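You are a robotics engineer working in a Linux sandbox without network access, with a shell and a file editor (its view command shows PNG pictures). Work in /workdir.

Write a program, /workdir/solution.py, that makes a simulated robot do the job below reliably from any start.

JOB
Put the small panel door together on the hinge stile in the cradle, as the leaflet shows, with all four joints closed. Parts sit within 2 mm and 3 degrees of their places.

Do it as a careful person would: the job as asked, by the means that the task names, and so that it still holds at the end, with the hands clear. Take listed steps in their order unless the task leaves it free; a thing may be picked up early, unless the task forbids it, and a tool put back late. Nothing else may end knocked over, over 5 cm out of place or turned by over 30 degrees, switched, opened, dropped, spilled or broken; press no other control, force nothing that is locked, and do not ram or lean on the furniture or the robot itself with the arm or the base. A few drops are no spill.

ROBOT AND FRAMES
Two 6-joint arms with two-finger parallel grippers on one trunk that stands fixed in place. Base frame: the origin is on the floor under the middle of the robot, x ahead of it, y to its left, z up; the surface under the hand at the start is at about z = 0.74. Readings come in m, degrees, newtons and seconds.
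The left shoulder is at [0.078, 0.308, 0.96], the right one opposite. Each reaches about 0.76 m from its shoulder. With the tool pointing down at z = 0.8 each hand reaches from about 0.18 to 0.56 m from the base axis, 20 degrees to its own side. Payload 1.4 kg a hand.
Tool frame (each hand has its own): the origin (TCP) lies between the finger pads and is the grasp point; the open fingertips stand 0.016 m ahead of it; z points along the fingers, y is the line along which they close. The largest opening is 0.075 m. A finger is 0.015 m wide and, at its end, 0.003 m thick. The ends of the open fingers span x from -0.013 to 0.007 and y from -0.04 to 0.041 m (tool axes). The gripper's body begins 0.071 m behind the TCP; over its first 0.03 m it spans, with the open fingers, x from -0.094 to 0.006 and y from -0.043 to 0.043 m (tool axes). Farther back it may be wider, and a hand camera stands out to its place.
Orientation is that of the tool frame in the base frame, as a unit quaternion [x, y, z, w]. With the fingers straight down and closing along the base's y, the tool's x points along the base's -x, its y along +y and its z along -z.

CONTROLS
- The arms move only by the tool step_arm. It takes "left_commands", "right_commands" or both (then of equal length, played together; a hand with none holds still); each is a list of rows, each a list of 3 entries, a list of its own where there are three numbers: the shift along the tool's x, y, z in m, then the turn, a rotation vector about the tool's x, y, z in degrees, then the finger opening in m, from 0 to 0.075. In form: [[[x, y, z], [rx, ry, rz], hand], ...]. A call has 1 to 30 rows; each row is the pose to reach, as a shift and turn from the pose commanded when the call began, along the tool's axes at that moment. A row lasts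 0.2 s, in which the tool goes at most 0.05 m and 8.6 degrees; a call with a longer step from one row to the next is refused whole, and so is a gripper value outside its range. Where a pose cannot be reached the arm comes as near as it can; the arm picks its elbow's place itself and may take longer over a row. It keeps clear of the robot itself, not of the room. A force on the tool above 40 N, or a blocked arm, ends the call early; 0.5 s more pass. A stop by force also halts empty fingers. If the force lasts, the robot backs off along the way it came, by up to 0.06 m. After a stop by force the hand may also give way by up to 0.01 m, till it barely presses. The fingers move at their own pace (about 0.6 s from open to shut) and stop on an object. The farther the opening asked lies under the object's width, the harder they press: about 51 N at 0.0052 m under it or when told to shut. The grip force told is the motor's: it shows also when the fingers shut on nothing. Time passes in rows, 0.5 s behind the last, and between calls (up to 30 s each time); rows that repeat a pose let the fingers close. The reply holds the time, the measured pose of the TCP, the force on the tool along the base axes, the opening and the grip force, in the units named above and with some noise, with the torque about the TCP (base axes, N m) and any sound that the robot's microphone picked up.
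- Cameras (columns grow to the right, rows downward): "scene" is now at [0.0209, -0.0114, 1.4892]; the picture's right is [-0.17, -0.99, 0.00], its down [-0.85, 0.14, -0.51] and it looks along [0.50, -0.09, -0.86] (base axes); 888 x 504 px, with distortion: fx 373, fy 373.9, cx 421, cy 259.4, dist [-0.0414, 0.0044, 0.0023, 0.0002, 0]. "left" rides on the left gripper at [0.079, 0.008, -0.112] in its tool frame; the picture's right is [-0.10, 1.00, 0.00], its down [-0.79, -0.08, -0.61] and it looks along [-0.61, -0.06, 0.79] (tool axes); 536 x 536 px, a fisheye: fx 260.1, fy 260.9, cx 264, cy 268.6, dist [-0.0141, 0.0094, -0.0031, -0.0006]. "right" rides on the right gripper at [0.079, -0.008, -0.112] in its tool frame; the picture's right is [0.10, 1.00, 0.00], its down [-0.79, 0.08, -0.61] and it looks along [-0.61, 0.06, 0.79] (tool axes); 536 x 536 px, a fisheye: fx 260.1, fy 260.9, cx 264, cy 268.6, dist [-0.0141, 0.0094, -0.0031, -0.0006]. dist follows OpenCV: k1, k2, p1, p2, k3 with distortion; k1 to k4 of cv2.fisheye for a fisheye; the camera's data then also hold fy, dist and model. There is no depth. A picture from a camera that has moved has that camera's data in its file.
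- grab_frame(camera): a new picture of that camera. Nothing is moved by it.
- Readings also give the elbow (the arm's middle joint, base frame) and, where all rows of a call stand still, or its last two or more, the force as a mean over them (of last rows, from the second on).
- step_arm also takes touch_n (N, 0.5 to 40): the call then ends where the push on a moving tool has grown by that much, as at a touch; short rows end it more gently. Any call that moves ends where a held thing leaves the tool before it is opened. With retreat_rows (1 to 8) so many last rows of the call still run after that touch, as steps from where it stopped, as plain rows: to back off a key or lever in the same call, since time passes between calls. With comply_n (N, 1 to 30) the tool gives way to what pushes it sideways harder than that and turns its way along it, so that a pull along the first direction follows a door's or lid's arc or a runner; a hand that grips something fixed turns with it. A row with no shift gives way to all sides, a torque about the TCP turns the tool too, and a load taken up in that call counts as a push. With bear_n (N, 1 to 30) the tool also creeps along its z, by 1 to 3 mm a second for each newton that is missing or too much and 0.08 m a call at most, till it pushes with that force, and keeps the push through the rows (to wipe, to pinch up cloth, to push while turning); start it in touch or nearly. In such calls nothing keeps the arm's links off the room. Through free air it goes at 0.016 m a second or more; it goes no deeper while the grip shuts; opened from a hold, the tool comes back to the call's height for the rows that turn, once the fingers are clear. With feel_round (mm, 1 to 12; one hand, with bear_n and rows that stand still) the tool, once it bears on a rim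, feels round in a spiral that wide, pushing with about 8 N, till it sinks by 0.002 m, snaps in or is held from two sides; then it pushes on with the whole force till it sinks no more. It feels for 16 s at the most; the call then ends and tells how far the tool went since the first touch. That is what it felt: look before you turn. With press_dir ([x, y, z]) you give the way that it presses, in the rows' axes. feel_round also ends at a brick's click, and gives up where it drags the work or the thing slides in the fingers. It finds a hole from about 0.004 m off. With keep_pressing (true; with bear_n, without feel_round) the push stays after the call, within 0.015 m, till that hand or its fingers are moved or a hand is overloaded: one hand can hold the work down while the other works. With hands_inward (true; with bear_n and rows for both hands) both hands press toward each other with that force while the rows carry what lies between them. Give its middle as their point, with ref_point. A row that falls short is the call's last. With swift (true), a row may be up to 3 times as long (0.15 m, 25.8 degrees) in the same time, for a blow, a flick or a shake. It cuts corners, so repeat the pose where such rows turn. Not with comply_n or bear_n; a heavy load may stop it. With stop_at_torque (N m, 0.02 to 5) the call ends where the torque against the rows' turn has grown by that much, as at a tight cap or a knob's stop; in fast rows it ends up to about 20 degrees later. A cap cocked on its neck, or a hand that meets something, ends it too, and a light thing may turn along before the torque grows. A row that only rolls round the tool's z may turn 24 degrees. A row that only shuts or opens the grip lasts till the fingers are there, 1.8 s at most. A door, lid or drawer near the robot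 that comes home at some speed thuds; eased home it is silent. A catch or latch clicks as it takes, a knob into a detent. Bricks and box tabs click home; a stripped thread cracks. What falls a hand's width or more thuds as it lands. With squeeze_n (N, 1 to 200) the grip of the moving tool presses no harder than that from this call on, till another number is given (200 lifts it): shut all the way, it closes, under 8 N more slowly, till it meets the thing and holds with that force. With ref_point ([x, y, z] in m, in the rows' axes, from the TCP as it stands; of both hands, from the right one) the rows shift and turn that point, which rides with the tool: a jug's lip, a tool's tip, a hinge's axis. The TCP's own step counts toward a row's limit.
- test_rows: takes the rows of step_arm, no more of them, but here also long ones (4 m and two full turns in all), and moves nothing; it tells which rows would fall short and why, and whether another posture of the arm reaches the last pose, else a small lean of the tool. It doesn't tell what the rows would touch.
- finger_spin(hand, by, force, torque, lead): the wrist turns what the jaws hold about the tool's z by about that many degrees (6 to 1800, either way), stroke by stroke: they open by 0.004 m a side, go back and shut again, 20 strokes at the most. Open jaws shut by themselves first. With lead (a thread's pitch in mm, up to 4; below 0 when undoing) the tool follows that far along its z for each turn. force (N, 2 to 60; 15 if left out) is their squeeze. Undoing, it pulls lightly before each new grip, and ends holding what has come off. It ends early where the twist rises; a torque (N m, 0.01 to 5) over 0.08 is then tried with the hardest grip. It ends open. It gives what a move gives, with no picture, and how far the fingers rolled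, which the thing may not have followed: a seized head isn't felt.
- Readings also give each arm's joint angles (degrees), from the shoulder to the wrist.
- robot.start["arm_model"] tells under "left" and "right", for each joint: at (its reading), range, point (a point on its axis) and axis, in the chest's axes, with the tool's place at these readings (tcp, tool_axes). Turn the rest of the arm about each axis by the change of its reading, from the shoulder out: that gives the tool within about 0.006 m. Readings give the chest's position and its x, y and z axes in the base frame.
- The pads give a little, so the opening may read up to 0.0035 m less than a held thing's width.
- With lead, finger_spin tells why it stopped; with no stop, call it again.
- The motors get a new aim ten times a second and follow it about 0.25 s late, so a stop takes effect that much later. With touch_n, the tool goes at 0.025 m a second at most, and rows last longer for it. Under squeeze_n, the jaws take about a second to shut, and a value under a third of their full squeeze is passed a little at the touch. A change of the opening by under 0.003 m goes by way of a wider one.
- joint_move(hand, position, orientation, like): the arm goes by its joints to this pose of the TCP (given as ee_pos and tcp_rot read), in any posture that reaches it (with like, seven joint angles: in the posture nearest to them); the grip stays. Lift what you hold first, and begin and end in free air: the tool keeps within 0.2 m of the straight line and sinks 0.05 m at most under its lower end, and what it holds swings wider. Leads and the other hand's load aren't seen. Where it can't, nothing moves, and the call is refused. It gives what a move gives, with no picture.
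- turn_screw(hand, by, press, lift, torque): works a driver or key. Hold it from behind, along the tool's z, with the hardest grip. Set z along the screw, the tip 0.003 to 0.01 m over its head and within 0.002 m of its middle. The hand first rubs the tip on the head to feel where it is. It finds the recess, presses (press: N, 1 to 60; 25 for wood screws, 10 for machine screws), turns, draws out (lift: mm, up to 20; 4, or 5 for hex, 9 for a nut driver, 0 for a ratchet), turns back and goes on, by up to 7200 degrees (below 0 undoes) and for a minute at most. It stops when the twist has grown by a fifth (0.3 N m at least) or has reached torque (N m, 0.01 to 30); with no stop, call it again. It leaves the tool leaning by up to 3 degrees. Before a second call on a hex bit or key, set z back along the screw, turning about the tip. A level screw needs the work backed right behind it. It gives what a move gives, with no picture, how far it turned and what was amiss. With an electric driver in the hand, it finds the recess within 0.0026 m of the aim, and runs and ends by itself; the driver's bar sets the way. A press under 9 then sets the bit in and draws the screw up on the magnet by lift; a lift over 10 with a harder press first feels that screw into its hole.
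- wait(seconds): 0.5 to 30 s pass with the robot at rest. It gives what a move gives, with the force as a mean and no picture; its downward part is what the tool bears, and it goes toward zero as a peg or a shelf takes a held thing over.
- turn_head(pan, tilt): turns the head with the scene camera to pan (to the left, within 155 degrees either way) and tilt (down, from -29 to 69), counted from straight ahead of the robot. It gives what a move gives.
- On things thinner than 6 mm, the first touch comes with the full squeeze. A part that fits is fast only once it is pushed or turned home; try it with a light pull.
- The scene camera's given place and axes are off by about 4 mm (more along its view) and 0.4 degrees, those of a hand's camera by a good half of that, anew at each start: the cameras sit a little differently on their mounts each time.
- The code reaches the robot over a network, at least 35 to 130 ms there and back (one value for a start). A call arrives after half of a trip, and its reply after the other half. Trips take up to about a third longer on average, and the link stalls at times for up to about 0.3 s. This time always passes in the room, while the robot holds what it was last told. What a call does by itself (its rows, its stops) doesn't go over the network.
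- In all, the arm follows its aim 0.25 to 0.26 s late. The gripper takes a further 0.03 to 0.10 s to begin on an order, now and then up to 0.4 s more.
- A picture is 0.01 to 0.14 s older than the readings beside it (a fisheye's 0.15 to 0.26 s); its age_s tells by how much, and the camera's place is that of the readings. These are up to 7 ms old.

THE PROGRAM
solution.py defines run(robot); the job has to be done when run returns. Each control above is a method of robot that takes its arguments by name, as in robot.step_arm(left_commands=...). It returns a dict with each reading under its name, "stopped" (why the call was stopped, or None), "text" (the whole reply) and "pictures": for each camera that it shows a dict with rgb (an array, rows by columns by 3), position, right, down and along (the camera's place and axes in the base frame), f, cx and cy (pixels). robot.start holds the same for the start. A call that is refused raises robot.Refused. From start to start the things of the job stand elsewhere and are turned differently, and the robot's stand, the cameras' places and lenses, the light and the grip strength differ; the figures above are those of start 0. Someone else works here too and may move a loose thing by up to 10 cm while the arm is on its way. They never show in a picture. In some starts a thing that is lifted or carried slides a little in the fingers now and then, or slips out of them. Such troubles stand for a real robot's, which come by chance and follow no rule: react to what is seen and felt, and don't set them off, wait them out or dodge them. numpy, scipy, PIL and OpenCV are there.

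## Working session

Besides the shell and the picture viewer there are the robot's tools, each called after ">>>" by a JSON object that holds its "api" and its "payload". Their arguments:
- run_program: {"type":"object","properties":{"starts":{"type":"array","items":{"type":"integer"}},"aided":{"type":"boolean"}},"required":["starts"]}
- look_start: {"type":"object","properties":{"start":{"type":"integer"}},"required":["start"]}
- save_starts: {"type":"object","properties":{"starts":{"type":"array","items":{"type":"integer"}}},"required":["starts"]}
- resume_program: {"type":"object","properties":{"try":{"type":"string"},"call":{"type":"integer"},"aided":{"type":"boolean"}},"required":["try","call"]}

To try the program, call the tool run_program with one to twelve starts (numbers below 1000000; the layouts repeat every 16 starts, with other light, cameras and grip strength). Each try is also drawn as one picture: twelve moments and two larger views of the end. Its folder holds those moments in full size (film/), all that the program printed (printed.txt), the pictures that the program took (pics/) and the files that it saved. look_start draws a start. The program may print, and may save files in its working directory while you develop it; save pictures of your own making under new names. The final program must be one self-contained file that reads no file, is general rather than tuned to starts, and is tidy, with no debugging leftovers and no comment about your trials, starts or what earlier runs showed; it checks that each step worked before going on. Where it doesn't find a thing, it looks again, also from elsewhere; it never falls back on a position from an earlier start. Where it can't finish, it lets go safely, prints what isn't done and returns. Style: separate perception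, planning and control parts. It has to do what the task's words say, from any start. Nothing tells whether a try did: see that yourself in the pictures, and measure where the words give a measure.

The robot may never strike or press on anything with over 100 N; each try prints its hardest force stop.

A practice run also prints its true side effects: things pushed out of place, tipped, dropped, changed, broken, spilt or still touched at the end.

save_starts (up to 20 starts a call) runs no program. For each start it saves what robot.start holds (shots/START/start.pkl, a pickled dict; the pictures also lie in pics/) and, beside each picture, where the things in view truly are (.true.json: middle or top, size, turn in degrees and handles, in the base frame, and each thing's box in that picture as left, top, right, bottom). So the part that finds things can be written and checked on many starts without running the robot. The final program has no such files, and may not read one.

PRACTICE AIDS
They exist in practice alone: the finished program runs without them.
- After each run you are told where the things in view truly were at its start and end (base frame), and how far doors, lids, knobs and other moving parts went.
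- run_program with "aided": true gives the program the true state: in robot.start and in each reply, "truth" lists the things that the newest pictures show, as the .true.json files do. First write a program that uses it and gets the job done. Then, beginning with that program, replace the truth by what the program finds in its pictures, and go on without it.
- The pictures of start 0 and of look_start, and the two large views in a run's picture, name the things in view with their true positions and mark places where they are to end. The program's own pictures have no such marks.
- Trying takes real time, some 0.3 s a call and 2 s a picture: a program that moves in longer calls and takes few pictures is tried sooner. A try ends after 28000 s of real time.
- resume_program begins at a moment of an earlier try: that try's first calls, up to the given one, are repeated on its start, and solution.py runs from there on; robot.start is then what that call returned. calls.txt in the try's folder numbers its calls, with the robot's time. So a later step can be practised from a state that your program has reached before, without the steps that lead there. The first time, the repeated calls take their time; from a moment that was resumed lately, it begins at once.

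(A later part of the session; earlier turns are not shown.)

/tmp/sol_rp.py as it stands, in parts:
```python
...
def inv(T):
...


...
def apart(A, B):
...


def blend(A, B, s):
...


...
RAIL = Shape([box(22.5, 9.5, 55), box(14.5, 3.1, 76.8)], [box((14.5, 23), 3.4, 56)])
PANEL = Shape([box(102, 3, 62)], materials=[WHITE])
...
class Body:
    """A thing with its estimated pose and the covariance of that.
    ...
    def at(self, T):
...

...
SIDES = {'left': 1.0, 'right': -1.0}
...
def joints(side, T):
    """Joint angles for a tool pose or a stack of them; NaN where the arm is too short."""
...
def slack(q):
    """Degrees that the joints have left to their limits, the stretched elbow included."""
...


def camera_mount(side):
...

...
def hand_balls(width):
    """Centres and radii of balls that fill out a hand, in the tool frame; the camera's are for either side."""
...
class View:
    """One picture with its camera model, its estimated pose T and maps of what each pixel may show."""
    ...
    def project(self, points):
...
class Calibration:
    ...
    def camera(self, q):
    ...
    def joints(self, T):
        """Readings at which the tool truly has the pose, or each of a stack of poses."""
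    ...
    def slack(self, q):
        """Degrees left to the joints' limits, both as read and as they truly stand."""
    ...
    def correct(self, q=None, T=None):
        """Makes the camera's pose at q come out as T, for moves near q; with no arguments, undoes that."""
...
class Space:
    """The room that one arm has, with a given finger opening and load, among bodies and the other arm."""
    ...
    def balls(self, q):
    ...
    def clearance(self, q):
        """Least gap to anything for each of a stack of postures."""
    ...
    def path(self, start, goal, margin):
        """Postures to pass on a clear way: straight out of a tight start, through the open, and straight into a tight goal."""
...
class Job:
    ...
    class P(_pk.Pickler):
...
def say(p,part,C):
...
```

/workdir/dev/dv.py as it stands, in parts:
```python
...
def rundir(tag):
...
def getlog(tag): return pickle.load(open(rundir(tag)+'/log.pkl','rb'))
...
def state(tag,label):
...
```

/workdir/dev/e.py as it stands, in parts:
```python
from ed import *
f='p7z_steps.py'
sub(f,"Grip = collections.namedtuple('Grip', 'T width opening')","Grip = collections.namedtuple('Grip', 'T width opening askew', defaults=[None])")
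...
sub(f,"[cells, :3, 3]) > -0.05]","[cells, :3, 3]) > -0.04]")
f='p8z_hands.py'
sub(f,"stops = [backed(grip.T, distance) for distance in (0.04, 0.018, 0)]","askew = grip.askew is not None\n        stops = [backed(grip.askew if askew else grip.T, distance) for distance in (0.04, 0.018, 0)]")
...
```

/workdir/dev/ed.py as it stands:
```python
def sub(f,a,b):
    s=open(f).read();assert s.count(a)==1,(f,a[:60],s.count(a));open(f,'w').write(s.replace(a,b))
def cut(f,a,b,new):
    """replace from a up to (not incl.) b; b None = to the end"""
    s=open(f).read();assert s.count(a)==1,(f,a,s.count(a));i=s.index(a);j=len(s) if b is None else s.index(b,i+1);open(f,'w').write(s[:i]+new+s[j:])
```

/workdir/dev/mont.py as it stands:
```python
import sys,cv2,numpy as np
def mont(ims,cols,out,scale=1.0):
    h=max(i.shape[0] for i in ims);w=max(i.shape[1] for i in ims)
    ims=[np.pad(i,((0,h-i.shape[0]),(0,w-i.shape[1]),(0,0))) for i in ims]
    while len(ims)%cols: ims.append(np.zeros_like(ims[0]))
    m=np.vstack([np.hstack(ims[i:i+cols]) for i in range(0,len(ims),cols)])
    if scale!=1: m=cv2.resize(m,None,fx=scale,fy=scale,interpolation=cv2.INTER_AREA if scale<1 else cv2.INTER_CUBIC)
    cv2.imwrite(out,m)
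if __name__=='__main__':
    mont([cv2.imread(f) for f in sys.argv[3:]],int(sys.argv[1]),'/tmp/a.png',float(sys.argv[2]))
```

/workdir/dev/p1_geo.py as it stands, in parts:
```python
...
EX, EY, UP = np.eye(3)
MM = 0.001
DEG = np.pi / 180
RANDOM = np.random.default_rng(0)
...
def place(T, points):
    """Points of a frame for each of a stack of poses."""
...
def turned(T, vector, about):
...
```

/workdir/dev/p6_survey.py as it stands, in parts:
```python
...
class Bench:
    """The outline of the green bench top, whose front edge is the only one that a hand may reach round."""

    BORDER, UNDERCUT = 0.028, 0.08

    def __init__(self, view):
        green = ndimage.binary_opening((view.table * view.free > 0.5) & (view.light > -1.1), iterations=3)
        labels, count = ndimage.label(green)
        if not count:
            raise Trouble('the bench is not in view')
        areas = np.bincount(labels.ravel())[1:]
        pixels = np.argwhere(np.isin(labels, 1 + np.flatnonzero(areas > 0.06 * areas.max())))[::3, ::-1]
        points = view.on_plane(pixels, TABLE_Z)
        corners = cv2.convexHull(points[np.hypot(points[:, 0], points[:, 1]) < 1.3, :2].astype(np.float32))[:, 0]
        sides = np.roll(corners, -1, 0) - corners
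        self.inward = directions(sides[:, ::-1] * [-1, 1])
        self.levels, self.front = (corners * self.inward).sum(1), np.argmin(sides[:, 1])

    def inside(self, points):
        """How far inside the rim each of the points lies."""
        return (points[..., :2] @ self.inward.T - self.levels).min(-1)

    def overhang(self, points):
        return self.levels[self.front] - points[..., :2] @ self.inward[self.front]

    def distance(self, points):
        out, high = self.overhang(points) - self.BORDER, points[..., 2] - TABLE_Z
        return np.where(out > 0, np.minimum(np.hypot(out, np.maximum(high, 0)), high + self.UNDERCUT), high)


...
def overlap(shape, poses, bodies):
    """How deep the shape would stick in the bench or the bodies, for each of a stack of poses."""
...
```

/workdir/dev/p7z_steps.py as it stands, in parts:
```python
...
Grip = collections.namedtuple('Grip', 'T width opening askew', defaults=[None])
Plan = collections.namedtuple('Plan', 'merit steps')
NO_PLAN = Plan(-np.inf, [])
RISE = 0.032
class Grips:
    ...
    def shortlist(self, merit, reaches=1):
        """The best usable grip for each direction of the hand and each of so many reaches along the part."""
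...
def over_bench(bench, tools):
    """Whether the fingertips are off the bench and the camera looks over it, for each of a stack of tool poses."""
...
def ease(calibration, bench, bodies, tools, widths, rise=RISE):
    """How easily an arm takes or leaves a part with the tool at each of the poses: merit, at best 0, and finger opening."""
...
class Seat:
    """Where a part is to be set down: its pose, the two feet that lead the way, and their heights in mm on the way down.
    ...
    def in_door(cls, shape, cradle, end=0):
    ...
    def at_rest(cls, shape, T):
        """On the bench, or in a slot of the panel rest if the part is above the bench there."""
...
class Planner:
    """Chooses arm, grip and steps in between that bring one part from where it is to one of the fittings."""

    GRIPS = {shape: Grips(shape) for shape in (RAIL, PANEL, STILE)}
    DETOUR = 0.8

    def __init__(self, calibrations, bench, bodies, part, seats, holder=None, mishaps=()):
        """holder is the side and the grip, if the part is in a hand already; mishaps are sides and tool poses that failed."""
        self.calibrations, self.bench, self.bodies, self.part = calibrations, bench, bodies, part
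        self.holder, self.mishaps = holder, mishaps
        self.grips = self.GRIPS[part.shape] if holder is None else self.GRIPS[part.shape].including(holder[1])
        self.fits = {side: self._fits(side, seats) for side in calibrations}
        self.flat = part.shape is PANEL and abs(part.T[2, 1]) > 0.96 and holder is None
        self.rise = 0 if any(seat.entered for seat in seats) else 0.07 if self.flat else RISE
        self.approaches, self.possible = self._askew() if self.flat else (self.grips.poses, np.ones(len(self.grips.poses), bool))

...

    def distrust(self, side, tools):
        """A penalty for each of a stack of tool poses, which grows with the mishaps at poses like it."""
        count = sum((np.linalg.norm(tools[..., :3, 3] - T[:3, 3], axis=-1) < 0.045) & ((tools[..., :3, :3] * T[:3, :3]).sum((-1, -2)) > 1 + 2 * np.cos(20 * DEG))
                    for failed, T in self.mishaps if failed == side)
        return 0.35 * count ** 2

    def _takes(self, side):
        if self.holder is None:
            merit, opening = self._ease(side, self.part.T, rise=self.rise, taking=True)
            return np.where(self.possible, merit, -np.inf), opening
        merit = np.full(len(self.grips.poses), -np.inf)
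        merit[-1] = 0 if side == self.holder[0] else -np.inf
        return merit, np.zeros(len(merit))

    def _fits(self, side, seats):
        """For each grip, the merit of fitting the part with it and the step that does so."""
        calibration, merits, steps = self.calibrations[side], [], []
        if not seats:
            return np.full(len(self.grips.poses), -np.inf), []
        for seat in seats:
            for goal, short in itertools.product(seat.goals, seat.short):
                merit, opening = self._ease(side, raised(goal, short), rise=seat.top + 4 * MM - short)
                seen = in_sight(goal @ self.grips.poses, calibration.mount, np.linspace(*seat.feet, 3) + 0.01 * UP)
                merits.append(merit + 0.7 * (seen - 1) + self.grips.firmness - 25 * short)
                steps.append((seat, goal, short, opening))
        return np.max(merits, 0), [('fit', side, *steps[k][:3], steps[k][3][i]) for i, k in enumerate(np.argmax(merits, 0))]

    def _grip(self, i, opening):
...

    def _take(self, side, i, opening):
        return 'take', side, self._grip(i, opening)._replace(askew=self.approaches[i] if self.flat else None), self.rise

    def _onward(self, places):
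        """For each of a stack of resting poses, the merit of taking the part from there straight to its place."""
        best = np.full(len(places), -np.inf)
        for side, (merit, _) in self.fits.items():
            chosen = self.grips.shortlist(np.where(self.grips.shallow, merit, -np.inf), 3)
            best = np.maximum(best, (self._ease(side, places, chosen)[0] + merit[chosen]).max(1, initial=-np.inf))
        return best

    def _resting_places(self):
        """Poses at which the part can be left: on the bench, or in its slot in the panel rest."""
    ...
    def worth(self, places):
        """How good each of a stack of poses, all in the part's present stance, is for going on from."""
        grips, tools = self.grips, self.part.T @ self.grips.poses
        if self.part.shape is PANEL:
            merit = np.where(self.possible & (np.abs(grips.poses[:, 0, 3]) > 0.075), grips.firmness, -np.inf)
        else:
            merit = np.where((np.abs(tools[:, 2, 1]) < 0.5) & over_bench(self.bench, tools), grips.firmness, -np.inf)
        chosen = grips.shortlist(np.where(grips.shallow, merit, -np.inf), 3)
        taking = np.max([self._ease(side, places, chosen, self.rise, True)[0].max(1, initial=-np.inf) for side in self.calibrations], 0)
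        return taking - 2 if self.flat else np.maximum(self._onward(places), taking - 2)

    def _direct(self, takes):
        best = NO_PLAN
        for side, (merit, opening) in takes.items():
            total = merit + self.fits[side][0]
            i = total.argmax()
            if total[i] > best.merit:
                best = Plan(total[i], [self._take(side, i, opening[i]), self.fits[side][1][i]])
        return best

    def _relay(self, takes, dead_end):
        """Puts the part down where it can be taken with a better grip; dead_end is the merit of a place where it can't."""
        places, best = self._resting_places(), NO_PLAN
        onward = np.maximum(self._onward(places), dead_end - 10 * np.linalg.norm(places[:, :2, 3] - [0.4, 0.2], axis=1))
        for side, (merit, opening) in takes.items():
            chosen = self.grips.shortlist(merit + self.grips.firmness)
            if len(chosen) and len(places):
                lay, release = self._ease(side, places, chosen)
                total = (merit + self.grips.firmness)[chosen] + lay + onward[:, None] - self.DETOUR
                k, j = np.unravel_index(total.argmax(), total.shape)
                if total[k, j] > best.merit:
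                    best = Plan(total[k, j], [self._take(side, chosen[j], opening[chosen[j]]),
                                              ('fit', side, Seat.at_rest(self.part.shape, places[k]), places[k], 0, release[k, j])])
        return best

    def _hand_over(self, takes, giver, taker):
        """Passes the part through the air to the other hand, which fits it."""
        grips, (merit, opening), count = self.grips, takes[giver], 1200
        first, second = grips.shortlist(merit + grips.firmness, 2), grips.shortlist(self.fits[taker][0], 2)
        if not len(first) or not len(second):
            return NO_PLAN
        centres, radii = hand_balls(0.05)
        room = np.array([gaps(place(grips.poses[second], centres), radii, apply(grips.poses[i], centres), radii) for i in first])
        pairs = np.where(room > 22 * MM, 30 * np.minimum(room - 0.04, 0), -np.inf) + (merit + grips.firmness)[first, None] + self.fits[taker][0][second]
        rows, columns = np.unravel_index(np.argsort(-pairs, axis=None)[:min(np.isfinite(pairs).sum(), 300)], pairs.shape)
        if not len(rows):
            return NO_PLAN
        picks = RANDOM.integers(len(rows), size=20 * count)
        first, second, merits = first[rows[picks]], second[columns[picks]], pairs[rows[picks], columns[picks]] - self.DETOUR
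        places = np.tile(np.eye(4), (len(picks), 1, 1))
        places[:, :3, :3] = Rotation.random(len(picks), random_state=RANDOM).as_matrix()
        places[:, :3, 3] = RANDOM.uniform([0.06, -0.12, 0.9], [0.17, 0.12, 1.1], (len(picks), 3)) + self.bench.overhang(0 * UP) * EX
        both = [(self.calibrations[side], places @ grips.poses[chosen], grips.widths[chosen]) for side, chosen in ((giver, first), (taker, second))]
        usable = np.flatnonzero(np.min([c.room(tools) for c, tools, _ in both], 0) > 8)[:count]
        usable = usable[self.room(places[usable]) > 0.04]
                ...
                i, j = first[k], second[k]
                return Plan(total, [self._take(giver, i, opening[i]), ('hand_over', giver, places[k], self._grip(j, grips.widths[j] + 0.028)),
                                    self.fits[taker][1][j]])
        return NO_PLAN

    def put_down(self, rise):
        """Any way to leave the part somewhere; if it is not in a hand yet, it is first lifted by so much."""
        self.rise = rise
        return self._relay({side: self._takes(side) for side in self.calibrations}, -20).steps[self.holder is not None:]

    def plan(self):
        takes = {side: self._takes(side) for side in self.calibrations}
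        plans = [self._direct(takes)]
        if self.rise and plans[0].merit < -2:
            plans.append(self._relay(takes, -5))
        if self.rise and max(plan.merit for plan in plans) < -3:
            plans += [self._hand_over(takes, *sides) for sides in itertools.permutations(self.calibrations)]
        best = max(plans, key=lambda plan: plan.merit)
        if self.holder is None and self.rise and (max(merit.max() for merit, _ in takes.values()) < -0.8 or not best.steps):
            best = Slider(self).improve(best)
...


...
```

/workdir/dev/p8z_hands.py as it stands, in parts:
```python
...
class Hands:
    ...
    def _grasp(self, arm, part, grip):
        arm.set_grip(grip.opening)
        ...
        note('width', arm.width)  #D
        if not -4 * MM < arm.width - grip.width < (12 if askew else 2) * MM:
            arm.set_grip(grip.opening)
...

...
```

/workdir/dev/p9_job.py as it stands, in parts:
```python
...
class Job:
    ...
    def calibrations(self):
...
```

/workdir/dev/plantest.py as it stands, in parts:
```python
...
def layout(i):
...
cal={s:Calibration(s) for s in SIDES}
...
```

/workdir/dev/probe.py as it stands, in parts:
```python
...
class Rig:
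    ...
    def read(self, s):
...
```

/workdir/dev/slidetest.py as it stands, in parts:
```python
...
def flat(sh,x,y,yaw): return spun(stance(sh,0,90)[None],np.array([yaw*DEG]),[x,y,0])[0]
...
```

View /tmp/a.jpg

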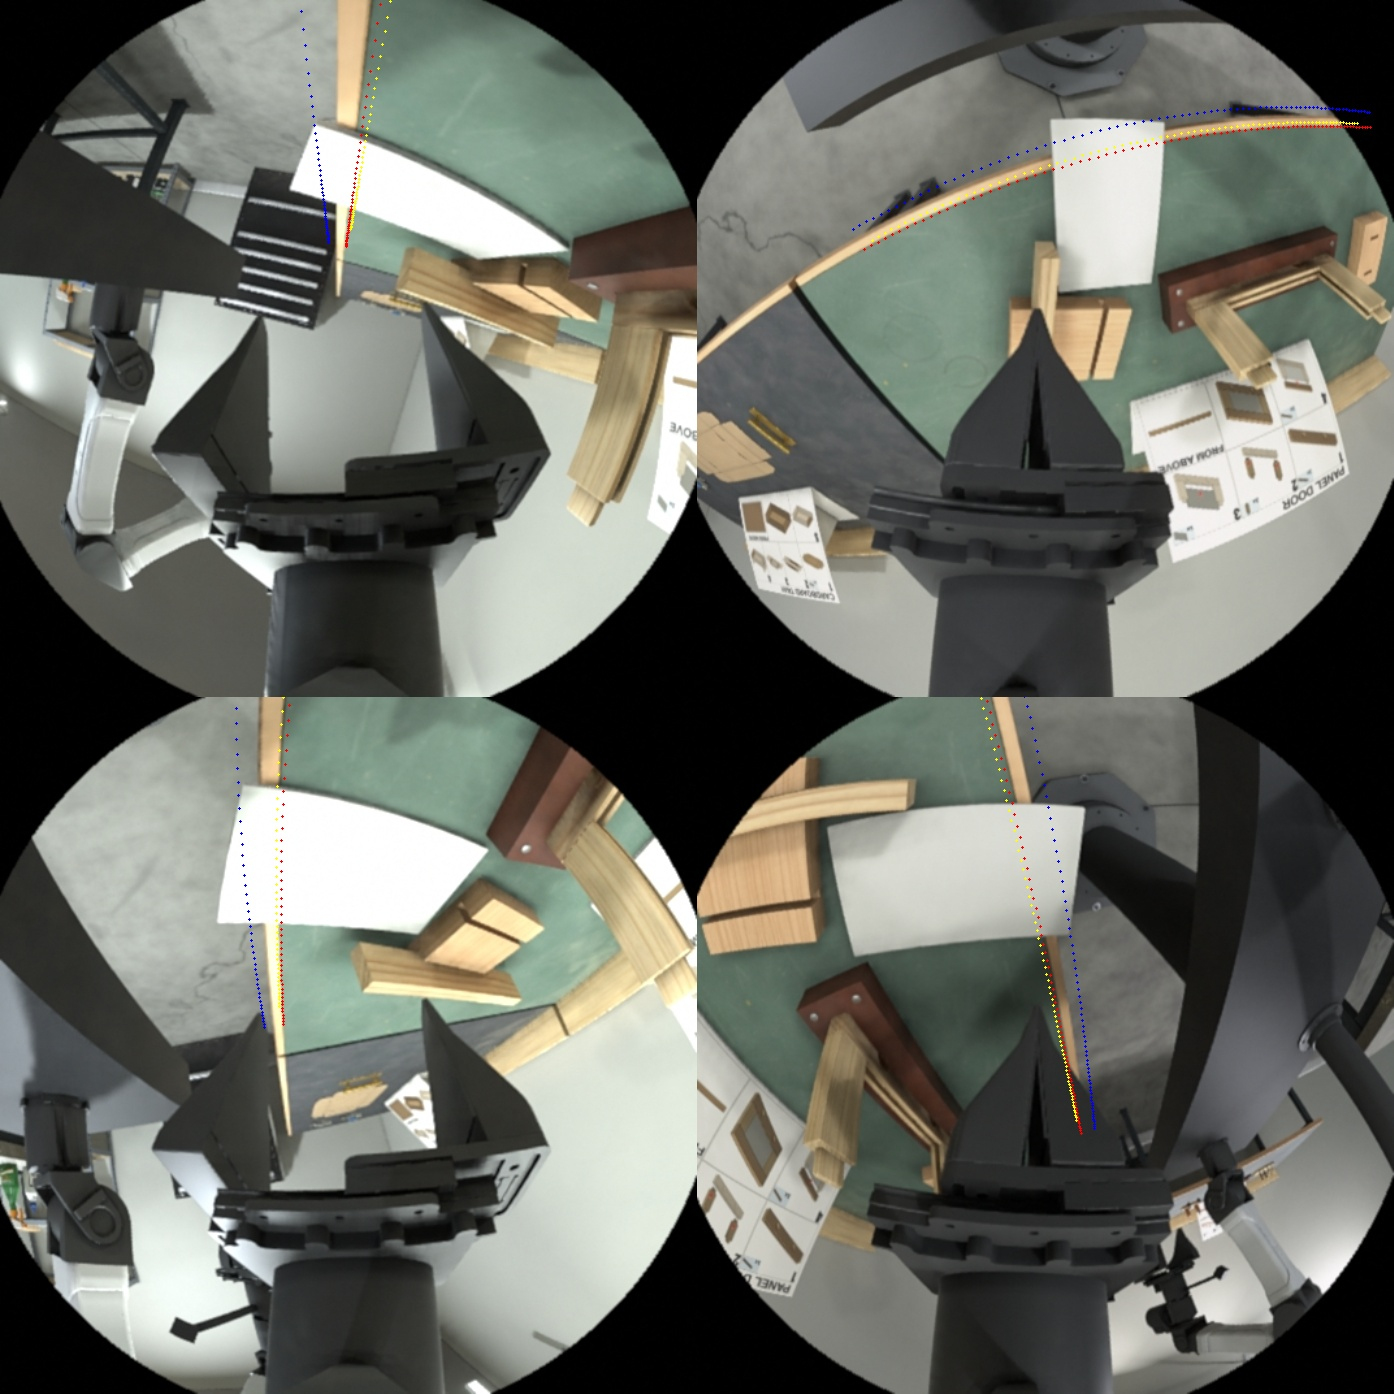

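```bash
cd /workdir/dev; mkdir -p bak/c10 && cp p[0-9]*_*.py bak/c10/; grep -n "def turned" -A8 p1_geo.py; cat > /tmp/ed1.py <<'E'
import sys;sys.path.insert(0,'.')
from ed import *
f='p7z_steps.py'
sub(f,'''Plan = collections.namedtuple(''','''Approach = collections.namedtuple('Approach', 'poses widths rise merit')
Plan = collections.namedtuple(''')
sub(f,'''    DETOUR = 0.8

''','''    DETOUR, SCOOPS = 0.8, np.array([17, 30, 42, 52]) * DEG

''')
cut(f,'''        self.flat = part.shape is PANEL and abs''','''    def distrust(''','''        self.flat = part.shape is PANEL and abs(part.T[2, 1]) > 0.7 and holder is None
        self.rise = 0 if any(seat.entered for seat in seats) else RISE
        self.approaches = [Approach(self.grips.poses, self.grips.widths, 0, np.zeros(len(self.grips.poses)))]
        self.approaches += [self._scoop(angle) for angle in self.SCOOPS if self.flat]

    def _scoop(self, angle):
        """No hand gets level with a lying panel, so the fingers come tipped down by an angle; the panel swings into line on lifting."""
        tips = np.array([turned(np.eye(4), way * angle * EX, 4 * MM * UP) for way in (-1, 1)])
        poses = self.grips.poses @ tips[1 * (self.grips.poses[:, :3, 1] @ self.part.T[2, :3] > 0)]
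        width = (24 * np.tan(angle) + 6 / np.cos(angle)) * MM
        centres, radii = hand_balls(width + 11 * MM)
        clear = (self.part.at(np.eye(4)).distance(place(poses, centres)) - radii).min(1) > MM
        return Approach(poses, np.full(len(poses), width), 0.2 * np.sin(angle) - 0.02, np.where(clear, -0.6 * angle, -np.inf))

    def _ease(self, side, T, chosen=slice(None), rise=RISE, approach=None):
        """Merit and opening for the chosen grips, with the part at T or at each of a stack of poses."""
        poses, widths, extra, merit = approach or self.approaches[0]
        tools = T[..., None, :, :] @ poses[chosen]
        easy, opening = ease(self.calibrations[side], self.bench, self.bodies, tools, widths[chosen], rise + extra)
        return easy + merit[chosen] - self.distrust(side, tools), opening

    def _taking(self, side, T, chosen=slice(None)):
        """For each approach, the merits and openings for taking the part with the chosen grips."""
        return np.stack([self._ease(side, T, chosen, self.rise, approach) for approach in self.approaches], 1)

''')
cut(f,'''    def _takes(self, side):''','''    def _fits(self''','''    def _takes(self, side):
        if self.holder is None:
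            return self._taking(side, self.part.T)[0].max(0)
        merit = np.full(len(self.grips.poses), -np.inf)
        merit[-1] = 0 if side == self.holder[0] else -np.inf
        return merit

''')
cut(f,'''    def _take(self, side, i, opening):''','''    def _onward(''','''    def _take(self, side, i):
        merits, openings = self._taking(side, self.part.T, [i])[..., 0]
        k = merits.argmax()
        grip = self._grip(i, openings[k])._replace(askew=self.approaches[k].poses[i] if k else None)
        return 'take', side, grip, self.rise + self.approaches[k].rise

''')
cut(f,'''        grips, tools = self.grips, self.part.T @ self.grips.poses
''','''    def _direct(''','''        grips, tools = self.grips, self.part.T @ self.grips.poses
        if self.part.shape is PANEL:
            chosen = RANDOM.permutation(np.flatnonzero(np.isfinite(self.approaches[-1].merit) & grips.shallow))[:500]
        else:
            usable = (np.abs(tools[:, 2, 1]) < 0.5) & over_bench(self.bench, tools) & grips.shallow
            chosen = grips.shortlist(np.where(usable, grips.firmness, -np.inf), 3)
        taking = np.max([self._taking(side, places, chosen)[0].max((0, 2), initial=-np.inf) for side in self.calibrations], 0)
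        return taking - 2 if self.flat else np.maximum(self._onward(places), taking - 2)

''')
sub(f,'''        for side, (merit, opening) in takes.items():
            total = merit + self.fits[side][0]''','''        for side, merit in takes.items():
            total = merit + self.fits[side][0]''')
sub(f,'''[self._take(side, i, opening[i]), self.fits[side][1][i]]''','''[self._take(side, i), self.fits[side][1][i]]''')
sub(f,'''        for side, (merit, opening) in takes.items():
            chosen''','''        for side, merit in takes.items():
            chosen''')
sub(f,'''[self._take(side, chosen[j], opening[chosen[j]]),''','''[self._take(side, chosen[j]),''')
sub(f,'''        grips, (merit, opening), count = self.grips, takes[giver], 1200''','''        grips, merit, count = self.grips, takes[giver], 1200''')
sub(f,'''[self._take(giver, i, opening[i]), ('hand_over\'''','''[self._take(giver, i), ('hand_over\'''')
sub(f,'''max(merit.max() for merit, _ in takes.values())''','''max(merit.max() for merit in takes.values())''')
sub(f,'''        self.rise = rise
        return self._relay({side: self._takes(side) for side in self.calibrations}, -20).steps[self.holder is not None:]
''','''        self.rise = rise
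        takes = {side: self._takes(side) for side in self.calibrations}
        plans = [self._relay(takes, -20)]
        if not plans[0].steps:
            seats = [Seat.at_rest(self.part.shape, T) for T in self._resting_places()[-12:]]
            self.fits = {side: self._fits(side, seats) for side in self.calibrations}
            plans += [self._hand_over(takes, *sides) for sides in itertools.permutations(self.calibrations)]
        return max(plans, key=lambda plan: plan.merit).steps[self.holder is not None:]
''')
sub('p6_survey.py','BORDER, UNDERCUT = 0.028, 0.08','BORDER, UNDERCUT = 0.025, 0.08')
sub('p8z_hands.py','''        if not -4 * MM < arm.width - grip.width < (12 if askew else 2) * MM:''','''        if not grip.width - 4 * MM < arm.width < (grip.opening - 6 * MM if askew else grip.width + 2 * MM):''')
E
python /tmp/ed1.py; grep -n "self.fits = {side: self._fits(side, seats) for side in calibrations}" p7z_steps.py
```

```text
74:def turned(T, vector, about):
75-    R = rot(vector)
76-    return pose(R @ T[:3, :3], about + R @ (T[:3, 3] - about))
77-
78-
79-def nudged(T, d):
80-    """T shifted by d[:3] and turned about its own origin by d[3:], both along the base axes."""
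81-    return pose(rot(d[3:]) @ T[:3, :3], T[:3, 3] + d[:3])
82-
188:        self.fits = {side: self._fits(side, seats) for side in calibrations}
```

```bash
cd /workdir/dev; python - <<'E'
from ed import *
f='p7z_steps.py'
l="        self.fits = {side: self._fits(side, seats) for side in calibrations}\n"
sub(f,l,'')
sub(f,"for angle in self.SCOOPS if self.flat]\n","for angle in self.SCOOPS if self.flat]\n"+l)
E
cat > flattest.py <<'E'
from slidetest import *
import dv
def trial(i,T,verbose=False):
    bench,B,C=layout(i);B['rail 1'].T,B['rail 2'].T=[Seat.in_door(RAIL,C,e).home for e in (-1,1)];F=[Seat.in_door(PANEL,C)];P=B['panel'];P.T=T;o=[];t=time.time()
    for k in range(9):
        p=Planner(cal,bench,[b for b in B.values() if b is not P],P,F).plan()
        if verbose: print('   ',say(p,P,C),round(time.time()-t),flush=True)
        if not p.steps: o.append('FAIL');break
        s=p.steps[-1]
        if s[0]=='drag': P.T=blend(P.T,s[2][-1]@inv(s[2][0])@P.T,.92);o.append('d')
        else:
            g=p.steps[0][2];o.append(f"{p.steps[0][1][0]}{np.degrees(apart(g.askew,g.T)[1]) if g.askew is not None else 0:.0f} "+('hand' if len(p.steps)==3 else 'lay' if len(s[2].goals)==1 else 'fit')+f' {p.merit:.1f}');break
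    return ' '.join(o)+f' end {P.T[:2,3]} {time.time()-t:.0f}s'
def draw(seed):
    r=np.random.default_rng(seed);i=int(r.integers(16));bench,B,C=layout(i)
    while True:
        s=r.uniform(0,1)**2;c=(1-s)*B['panel'].T[:2,3]+s*C[:2,3]+r.normal(size=2)*.09-[.03,0];yaw=r.uniform(0,180);T=flat(PANEL,*c,yaw)
        if bench.inside(T[:3,3])>0 and overlap(PANEL,T[None],[B[n] for n in B if n not in('panel','rail 1','rail 2')])[0]<1e-5: return i,T,yaw
if __name__=='__main__':
    for seed in map(int,sys.argv[2:]):
        i,T,yaw=draw(seed);print(seed,'L',i,T[:2,3],round(yaw),trial(i,T,sys.argv[1]=='v'),flush=True)
E
python - <<'E'
from flattest import *
print(trial(10,flat(PANEL,.353,-.222,-14),True))
E
```

```text
    -5.5 drag l by [-30. -75.   0.] tilt 43 w0.055 7
    -inf  12
d FAIL end [ 0.33 -0.29] 12s
```

```bash
cd /workdir/dev; cat > flatmap.py <<'E'
from slidetest import *
bench,B,C=layout(10)
for inside in map(float,sys.argv[1:]):
  print('inside',inside)
  for yaw in (0,30,60,90,120,150):
    row=[]
    P=Planner(cal,bench,[],Body('panel',PANEL,flat(PANEL,.3,0,yaw)),[])
    for y in np.arange(-.5,.11,.05):
        x0=float(bench.overhang(np.array([0,y,0.])));T=flat(PANEL,x0+inside,y,yaw)
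        m=np.array([P._taking(s,T)[0].max(1) for s in SIDES]);s,k=np.unravel_index(m.argmax(),m.shape)
        row.append('%s%d%5.1f'%('lr'[s],k,m.max()) if np.isfinite(m.max()) else '   -   ')
    print('%4d'%yaw,' | '.join(row))
print([np.isfinite(a.merit).sum() for a in P.approaches])
E
python flatmap.py .012 .04
```

```text
inside 0.012
   0 r1 -0.2 | r2 -0.3 | r2 -0.6 | r3 -1.4 | r2 -2.0 | r3 -1.4 | r3 -1.3 |    -    |    -    |    -    |    -    |    -    |    -   
  30 r1 -0.2 | r1 -0.2 | r2 -0.3 | r2 -1.8 |    -    | r3 -1.9 | r3 -1.8 |    -    |    -    |    -    |    -    |    -    |    -   
  60 r1 -0.2 | r1 -0.3 | r2 -0.4 | r3 -1.5 |    -    | r3 -1.5 | r3 -1.3 |    -    |    -    |    -    |    -    |    -    |    -   
  90 r1 -0.2 | r1 -0.2 | r2 -0.4 |    -    |    -    |    -    |    -    |    -    |    -    |    -    |    -    |    -    |    -   
 120 r1 -0.2 | r1 -1.0 | r3 -1.3 | r3 -1.5 |    -    |    -    |    -    |    -    |    -    |    -    |    -    |    -    |    -   
 150 r1 -0.2 | r2 -0.4 | r3 -1.4 | r3 -1.7 |    -    |    -    |    -    |    -    |    -    |    -    |    -    |    -    |    -   
inside 0.04
   0 r1 -0.2 | r2 -0.3 | r2 -1.0 | r3 -1.9 | r3 -2.2 |    -    |    -    |    -    |    -    |    -    |    -    |    -    |    -   
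  30 r1 -0.2 | r2 -0.3 | r2 -1.0 |    -    |    -    |    -    |    -    |    -    |    -    |    -    |    -    |    -    |    -   
  60 r1 -0.2 | r1 -0.2 | r2 -1.0 |    -    |    -    |    -    |    -    |    -    |    -    |    -    |    -    |    -    |    -   
  90    -    |    -    |    -    |    -    |    -    |    -    |    -    |    -    |    -    |    -    |    -    |    -    |    -   
 120 r2 -0.8 |    -    |    -    |    -    |    -    |    -    |    -    |    -    |    -    |    -    |    -    |    -    |    -   
 150 r1 -0.2 | r2 -0.7 |    -    |    -    |    -    |    -    |    -    |    -    |    -    |    -    |    -    |    -    |    -   
[np.int64(5072), np.int64(2668), np.int64(2568), np.int64(2904), np.int64(3284)]
```

```bash
cd /workdir/dev; cat > /tmp/why.py <<'E'
from slidetest import *
bench,B,C=layout(10)
P=Planner(cal,bench,[],Body('panel',PANEL,flat(PANEL,.3,0,0)),[]);A=[P._scoop(a*DEG) for a in (30,42,52,60)]
for y in (-.3,-.15,0):
  for a,ang in zip(A,(30,42,52,60)):
    T=flat(PANEL,.308,y,0);t=(T@a.poses)[np.isfinite(a.merit)];t=t[over_bench(bench,t)];n0=len(t)
    for s in SIDES:
        q=cal[s].joints(t);ok=cal[s].slack(q)>1;q=q[ok]
        if not len(q): print(y,ang,s,n0,'none reach');continue
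        S=Space(cal[s],bench,[],a.widths[0]+.011);c,r=S.balls(q);h=bench.distance(c)-r;h[:,S.tips]+=.006;own=len(S.radii);balls=np.r_[:own,own+4:len(r)]
        tr=(S.TRUNK.distance(c[:,balls])-r[balls]);g=S.clearance(q)
        k=np.argmax(np.where(h.min(1)>.002,tr.min(1),-1))
        print(y,ang,s,n0,'reach',len(q),'bench ok',(h.min(1)>.002).sum(),'trunk ok',(tr.min(1)>.002).sum(),'all',(g>.002).sum(),'best trunk gap',tr[k].min().round(3),'ball',c[k,balls[tr[k].argmin()]],'z',t[ok][k][:3,2],'q',(q[k]/DEG).round())
E
cp /tmp/why.py why.py; python why.py
```

```text
-0.3 30 left 1012 reach 293 bench ok 203 trunk ok 10 all 0 best trunk gap -0.002 ball [ 0.2  -0.01  0.93] z [-0.22 -0.84 -0.5 ] q [  65.   60.  105.  -38.   56. -113.]
-0.3 30 right 1012 reach 531 bench ok 309 trunk ok 71 all 0 best trunk gap 0.001 ball [ 0.19 -0.15  0.81] z [-0.53 -0.69 -0.5 ] q [ 44.  60. 109.  71.  98. -94.]
-0.3 42 left 1128 reach 304 bench ok 234 trunk ok 13 all 0 best trunk gap -0.013 ball [ 0.17 -0.19  0.82] z [-0.1  -0.74 -0.67] q [  69.   55.  102.  -21.   69. -110.]
-0.3 42 right 1128 reach 482 bench ok 314 trunk ok 64 all 5 best trunk gap 0.008 ball [ 0.19 -0.16  0.82] z [-0.45 -0.59 -0.67] q [ 41.  50. 117.  61.  99. -98.]
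-0.3 52 left 1284 reach 306 bench ok 239 trunk ok 9 all 0 best trunk gap -0.014 ball [ 0.17 -0.18  0.79] z [ 0.08 -0.61 -0.79] q [ 72.  56.  92.  -5.  84. -98.]
-0.3 52 right 1284 reach 484 bench ok 330 trunk ok 48 all 0 best trunk gap -0.001 ball [ 0.18 -0.17  0.83] z [-0.37 -0.49 -0.79] q [  40.   41.  126.   51.   98. -100.]
-0.3 60 left 1336 reach 285 bench ok 237 trunk ok 1 all 0 best trunk gap -0.013 ball [ 0.17 -0.19  0.8 ] z [ 0.07 -0.5  -0.87] q [ 73.  58.  81.  11.  85. -99.]
-0.3 60 right 1336 reach 492 bench ok 374 trunk ok 24 all 0 best trunk gap -0.007 ball [ 0.18 -0.2   0.83] z [-0.19 -0.46 -0.87] q [  41.   32.  136.   39.  103. -114.]
-0.15 30 left 1012 reach 400 bench ok 316 trunk ok 7 all 0 best trunk gap -0.022 ball [0.19 0.09 0.87] z [-0.11 -0.86 -0.5 ] q [  58.   52.  138.  -63.   57. -112.]
-0.15 30 right 1012 reach 408 bench ok 292 trunk ok 14 all 0 best trunk gap 0.001 ball [ 0.19 -0.29  0.81] z [-0.53  0.69 -0.5 ] q [-11.  52. 131.  49.  55. 114.]
-0.15 42 left 1128 reach 446 bench ok 387 trunk ok 9 all 0 best trunk gap -0.017 ball [0.19 0.06 0.91] z [-0.1  -0.74 -0.67] q [  61.   43.  132.  -38.   64. -116.]
-0.15 42 right 1128 reach 544 bench ok 406 trunk ok 40 all 5 best trunk gap 0.008 ball [ 0.19 -0.01  0.82] z [-0.45 -0.59 -0.67] q [ 57.  65.  79.  84.  86. -87.]
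-0.15 52 left 1284 reach 503 bench ok 444 trunk ok 9 all 0 best trunk gap -0.004 ball [ 0.18 -0.04  0.79] z [ 0.   -0.62 -0.79] q [  63.   40.  126.  -21.   74. -111.]
-0.15 52 right 1284 reach 616 bench ok 475 trunk ok 36 all 0 best trunk gap -0.001 ball [ 0.18 -0.02  0.83] z [-0.37 -0.49 -0.79] q [ 58.  56.  92.  71.  87. -86.]
-0.15 60 left 1336 reach 527 bench ok 484 trunk ok 4 all 0 best trunk gap -0.004 ball [ 0.18 -0.02  0.8 ] z [ 0.   -0.5  -0.87] q [  63.   37.  125.   -9.   77. -114.]
-0.15 60 right 1336 reach 682 bench ok 572 trunk ok 23 all 0 best trunk gap -0.004 ball [ 0.18 -0.02  0.8 ] z [ 0.   -0.5  -0.87] q [  62.   44.  110.   53.  104. -115.]
0 30 left 1012 reach 319 bench ok 258 trunk ok 7 all 0 best trunk gap -0.074 ball [ 0.12 -0.04  0.8 ] z [ 0.75  0.43 -0.5 ] q [ 79.  83.  45.  82. 145.  34.]
0 30 right 1012 reach 319 bench ok 258 trunk ok 7 all 0 best trunk gap -0.074 ball [0.12 0.04 0.8 ] z [ 0.75 -0.43 -0.5 ] q [ 79.  83.  45.  82. 145.  34.]
0 42 left 1128 reach 511 bench ok 454 trunk ok 9 all 0 best trunk gap -0.022 ball [0.17 0.17 0.83] z [-0.28 -0.69 -0.67] q [ 30.  38. 135.  -2.  43.  11.]
0 42 right 1128 reach 511 bench ok 450 trunk ok 9 all 0 best trunk gap -0.037 ball [ 0.16 -0.16  0.83] z [-0.19  0.72 -0.67] q [ 31.  37. 141. -15.  45.  24.]
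0 52 left 1284 reach 641 bench ok 581 trunk ok 9 all 0 best trunk gap -0.022 ball [0.16 0.11 0.79] z [ 0.16 -0.59 -0.79] q [  49.   29.  162.  -47.   75. -111.]
0 52 right 1284 reach 641 bench ok 581 trunk ok 9 all 0 best trunk gap -0.022 ball [0.16 0.1  0.79] z [ 0.16 -0.59 -0.79] q [  73.   71.   57.   85.  109. -116.]
0 60 left 1336 reach 795 bench ok 733 trunk ok 7 all 0 best trunk gap -0.004 ball [ 0.18 -0.04  0.83] z [ 0.    0.5  -0.87] q [  69.   64.   68.   76.  100. -108.]
0 60 right 1336 reach 795 bench ok 733 trunk ok 7 all 0 best trunk gap -0.004 ball [0.18 0.13 0.8 ] z [ 0.   -0.5  -0.87] q [  70.   71.   53.   84.  100. -107.]
```

View /workdir/start0/pics/000_right.png

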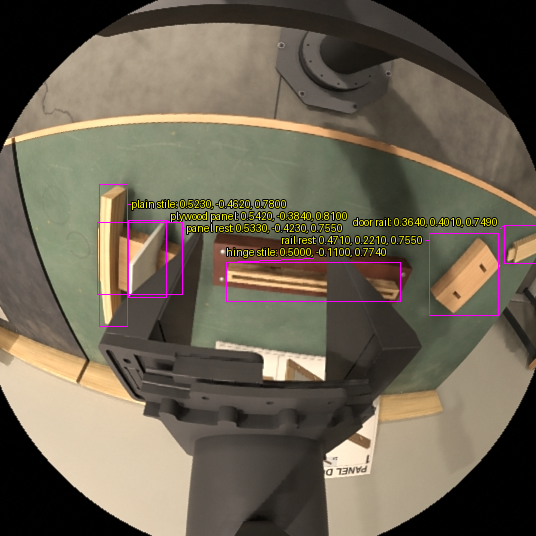

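```bash
cd /workdir/dev; cat > edge.py <<'E'
from dv import *
L=getlog('027_start122');job=state('027_start122',sorted([f[f.rfind('state_')+6:-4] for f in glob.glob(rundir('027_start122')+'/state_done*')],key=lambda s:int(s[4:]))[-1])
b=job.sight.bench;ims=[]
for i,(n,k,r) in enumerate(L):
    if i>340 and n=='grab_frame' and k['camera']!='scene' and len(ims)<4:
        c=k['camera'];v=View(r['pictures'][c]);q=joints(c,v.read@inv(camera_mount(c)));job.arms[c].calibration.correct();v.T=job.arms[c].calibration.camera(q)
        im=cv2.resize((255*(r['pictures'][c]['rgb'][...,::-1]/255)**.6).astype(np.uint8),None,fx=1.3,fy=1.3)
        for x,z,col in ((.17,.912,(0,0,255)),(.17,.85,(255,0,0)),(.17,.80,(0,255,0)),(.17,.75,(0,255,255))):
            for y in np.arange(-.465,.47,.01):
                p=v.project(np.array([[x,y,z]]))[0]*1.3
                if np.isfinite(p).all() and np.abs(p).max()<2000: cv2.circle(im,tuple(p.astype(int)),1,col,-1)
        ims.append(im)
cv2.imwrite('/tmp/a.jpg',np.vstack([np.hstack(ims[:2]),np.hstack(ims[2:4])]))
E
python edge.py
```

```text
(no output)
```

View /tmp/a.jpg

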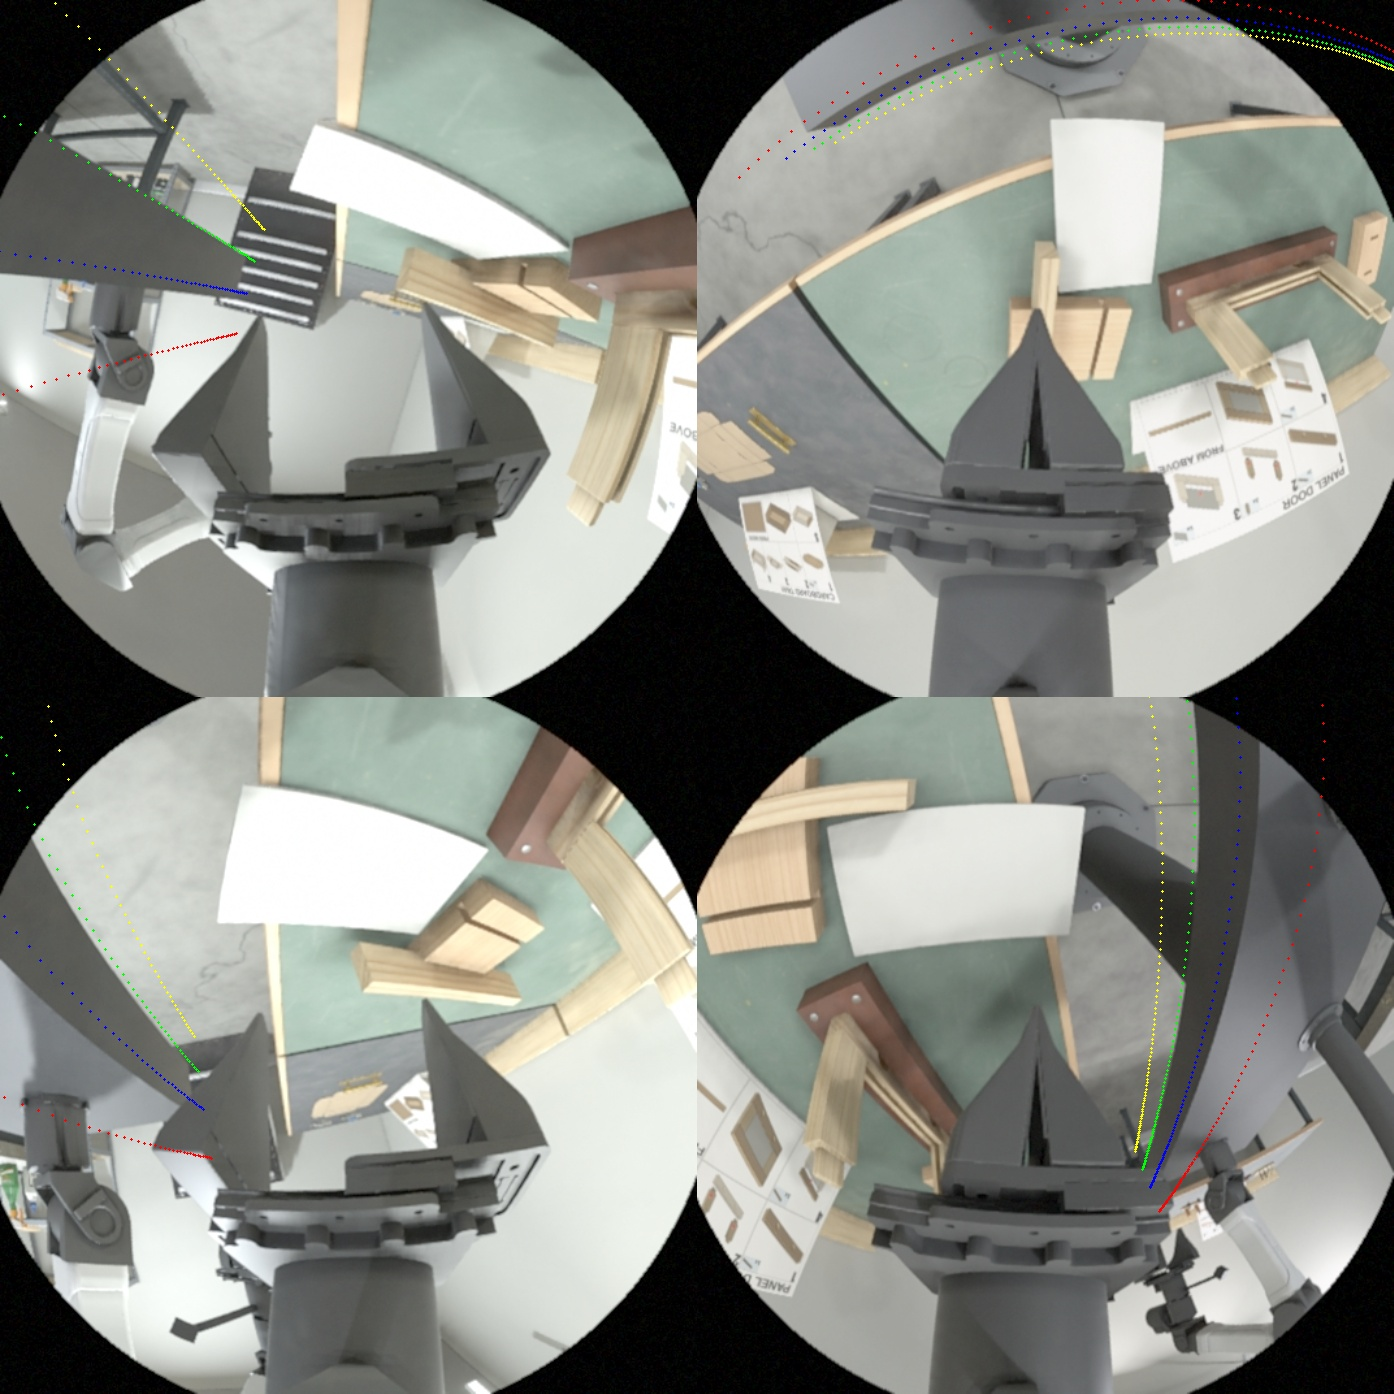

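```bash
cd /workdir/dev; head -c 1200 probe.py; grep -l test_rows *.py; grep -n TRUNK bak/*/p7_plan.py | grep Shape | cut -c1-170; grep -h "fell short\|REFUSED" /workdir/runs/0[12]*/notes.txt | cut -c1-160 | sed 's/^\[[0-9]*\] //' | sort | uniq -c | sort -rn | head
```

```text
import pickle, time
LOG = []


class Rig:
    def __init__(self, robot):
        self.robot = robot
        self.last = robot.start
        self.cmd = {s: self.read(s) for s in SIGN}
        self.grip = {s: 0.075 for s in SIGN}
        LOG.append(('start', {}, robot.start))

    def read(self, s):
        return pose(Rotation.from_quat(self.last[s + '_tcp_rot']).as_matrix(), self.last[s + '_ee_pos'])

    def call(self, name, tag='', **kw):
        r = getattr(self.robot, name)(**kw)
        if 'left_ee_pos' in r:
            self.last = r
        LOG.append((name, dict(kw, tag=tag, cmd={s: self.cmd[s].copy() for s in SIGN}), r))
        return r

    def move(self, s, T, grip=None, step=0.03, turn=7.0, hold=1, tag='', **kw):
        A = self.cmd[s]
        if grip is not None:
            self.grip[s] = grip
        n = int(max(1, np.ceil(np.linalg.norm(T[:3, 3] - A[:3, 3]) / step), np.ceil(np.degrees(np.linalg.norm(rotvec(inv(A) @ T))) / turn)))
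        path = [blend(A, T, (i + 1) / n) for i in range(n)] + [T] * hold
        while path:
            part, path = path[:30], path[30:]
            rows = []
            for P in part:
                D = inv(self.cmd[s]) @ P
         e10.py
bak/c10/p7_plan.py:27:    TRUNK = Body('trunk', Shape([box(70, 70, (900, 1600)), box((-200, 170), 465, (750, 912))]), np.eye(4))
bak/c8/p7_plan.py:27:    TRUNK = Body('trunk', Shape([box(45, 45, (900, 1600)), box((-200, 130), 420, (800, 900)), box(100, 100, (500, 800))]), np.eye(4))
bak/c9/p7_plan.py:27:    TRUNK = Body('trunk', Shape([box(70, 70, (900, 1600)), box((-200, 170), 465, (750, 912))]), np.eye(4))
      5 TROUBLE the right arm fell short
      1 TROUBLE the left arm fell short
```

```bash
cd /workdir/dev; cat e10.py | head -50; ls -d /workdir/runs/020* /workdir/runs/021* /workdir/runs/022*; grep -l "test_rows" /workdir/runs/*/calls.txt
```

```text
def run(robot):
    arms={s:Arm(robot,s) for s in SIDES}
    for a in arms.values(): a.synchronise();a.play([PARKED])
    rnd=np.random.default_rng(0);out=[]
    R,L=arms['right'],arms['left']
    def gapfn(kind):
        sp=Space(R.calibration,None,[],OPEN)
        def f(q):
            c,r=sp.balls(q);own=len(sp.radii)
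            if kind=='body':
                idx=np.r_[:own,own+4:len(r)];return (Space.TRUNK.distance(c[:,idx])-r[idx]).min(1)
            if kind=='self': return (np.linalg.norm(c[:,:own]-c[:,own,None],axis=-1)-r[:own]-r[own]).min(1)
            oc,orr=Space(L.calibration,None,[],OPEN).balls(L.q[None]);return gaps(c,r,oc[0],orr)
        return f
    def trial(kind,n):
        f=gapfn(kind);k=0
        while k<n:
            q=rnd.uniform(np.array([-20,-40,30,-85,15,-115])*DEG,np.array([95,90,170,85,165,115])*DEG)
            if forward('right',q)[2,3]<.76: continue
            way=np.linspace(R.aim,q,31)[1:]
            g=f(way)
            if g[-1]>0 or g[8]<.06: continue
            end=np.argmax(g<0);way=np.linspace(R.aim,way[end],31)[1:]
            back=inv(forward('right',R.aim))
            try: r=robot.test_rows(right_commands=[[D[:3,3].tolist(),(rotvec(D)/DEG).tolist(),OPEN] for D in back@forward('right',way)])
            except robot.Refused: continue
            out.append((kind,L.q,way,r['text']));k+=1
    R.play([np.array([15,5,100,55,90,0])*DEG])
    trial('body',120);trial('self',30)
    R.play([np.array([-10,0,100,55,90,0])*DEG])
    for ql in ([35,25,85,40,100,0],[50,50,60,0,130,20],[63,70,42,-23,150,0],[40,10,125,-50,100,20]):
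        L.play([np.array(ql)*DEG]);trial('arm',35)
    import pickle;pickle.dump(out,open('guard.pkl','wb'))
/workdir/runs/020_start0
/workdir/runs/021_start64
/workdir/runs/022_start64
/workdir/runs/020_start0/calls.txt
```

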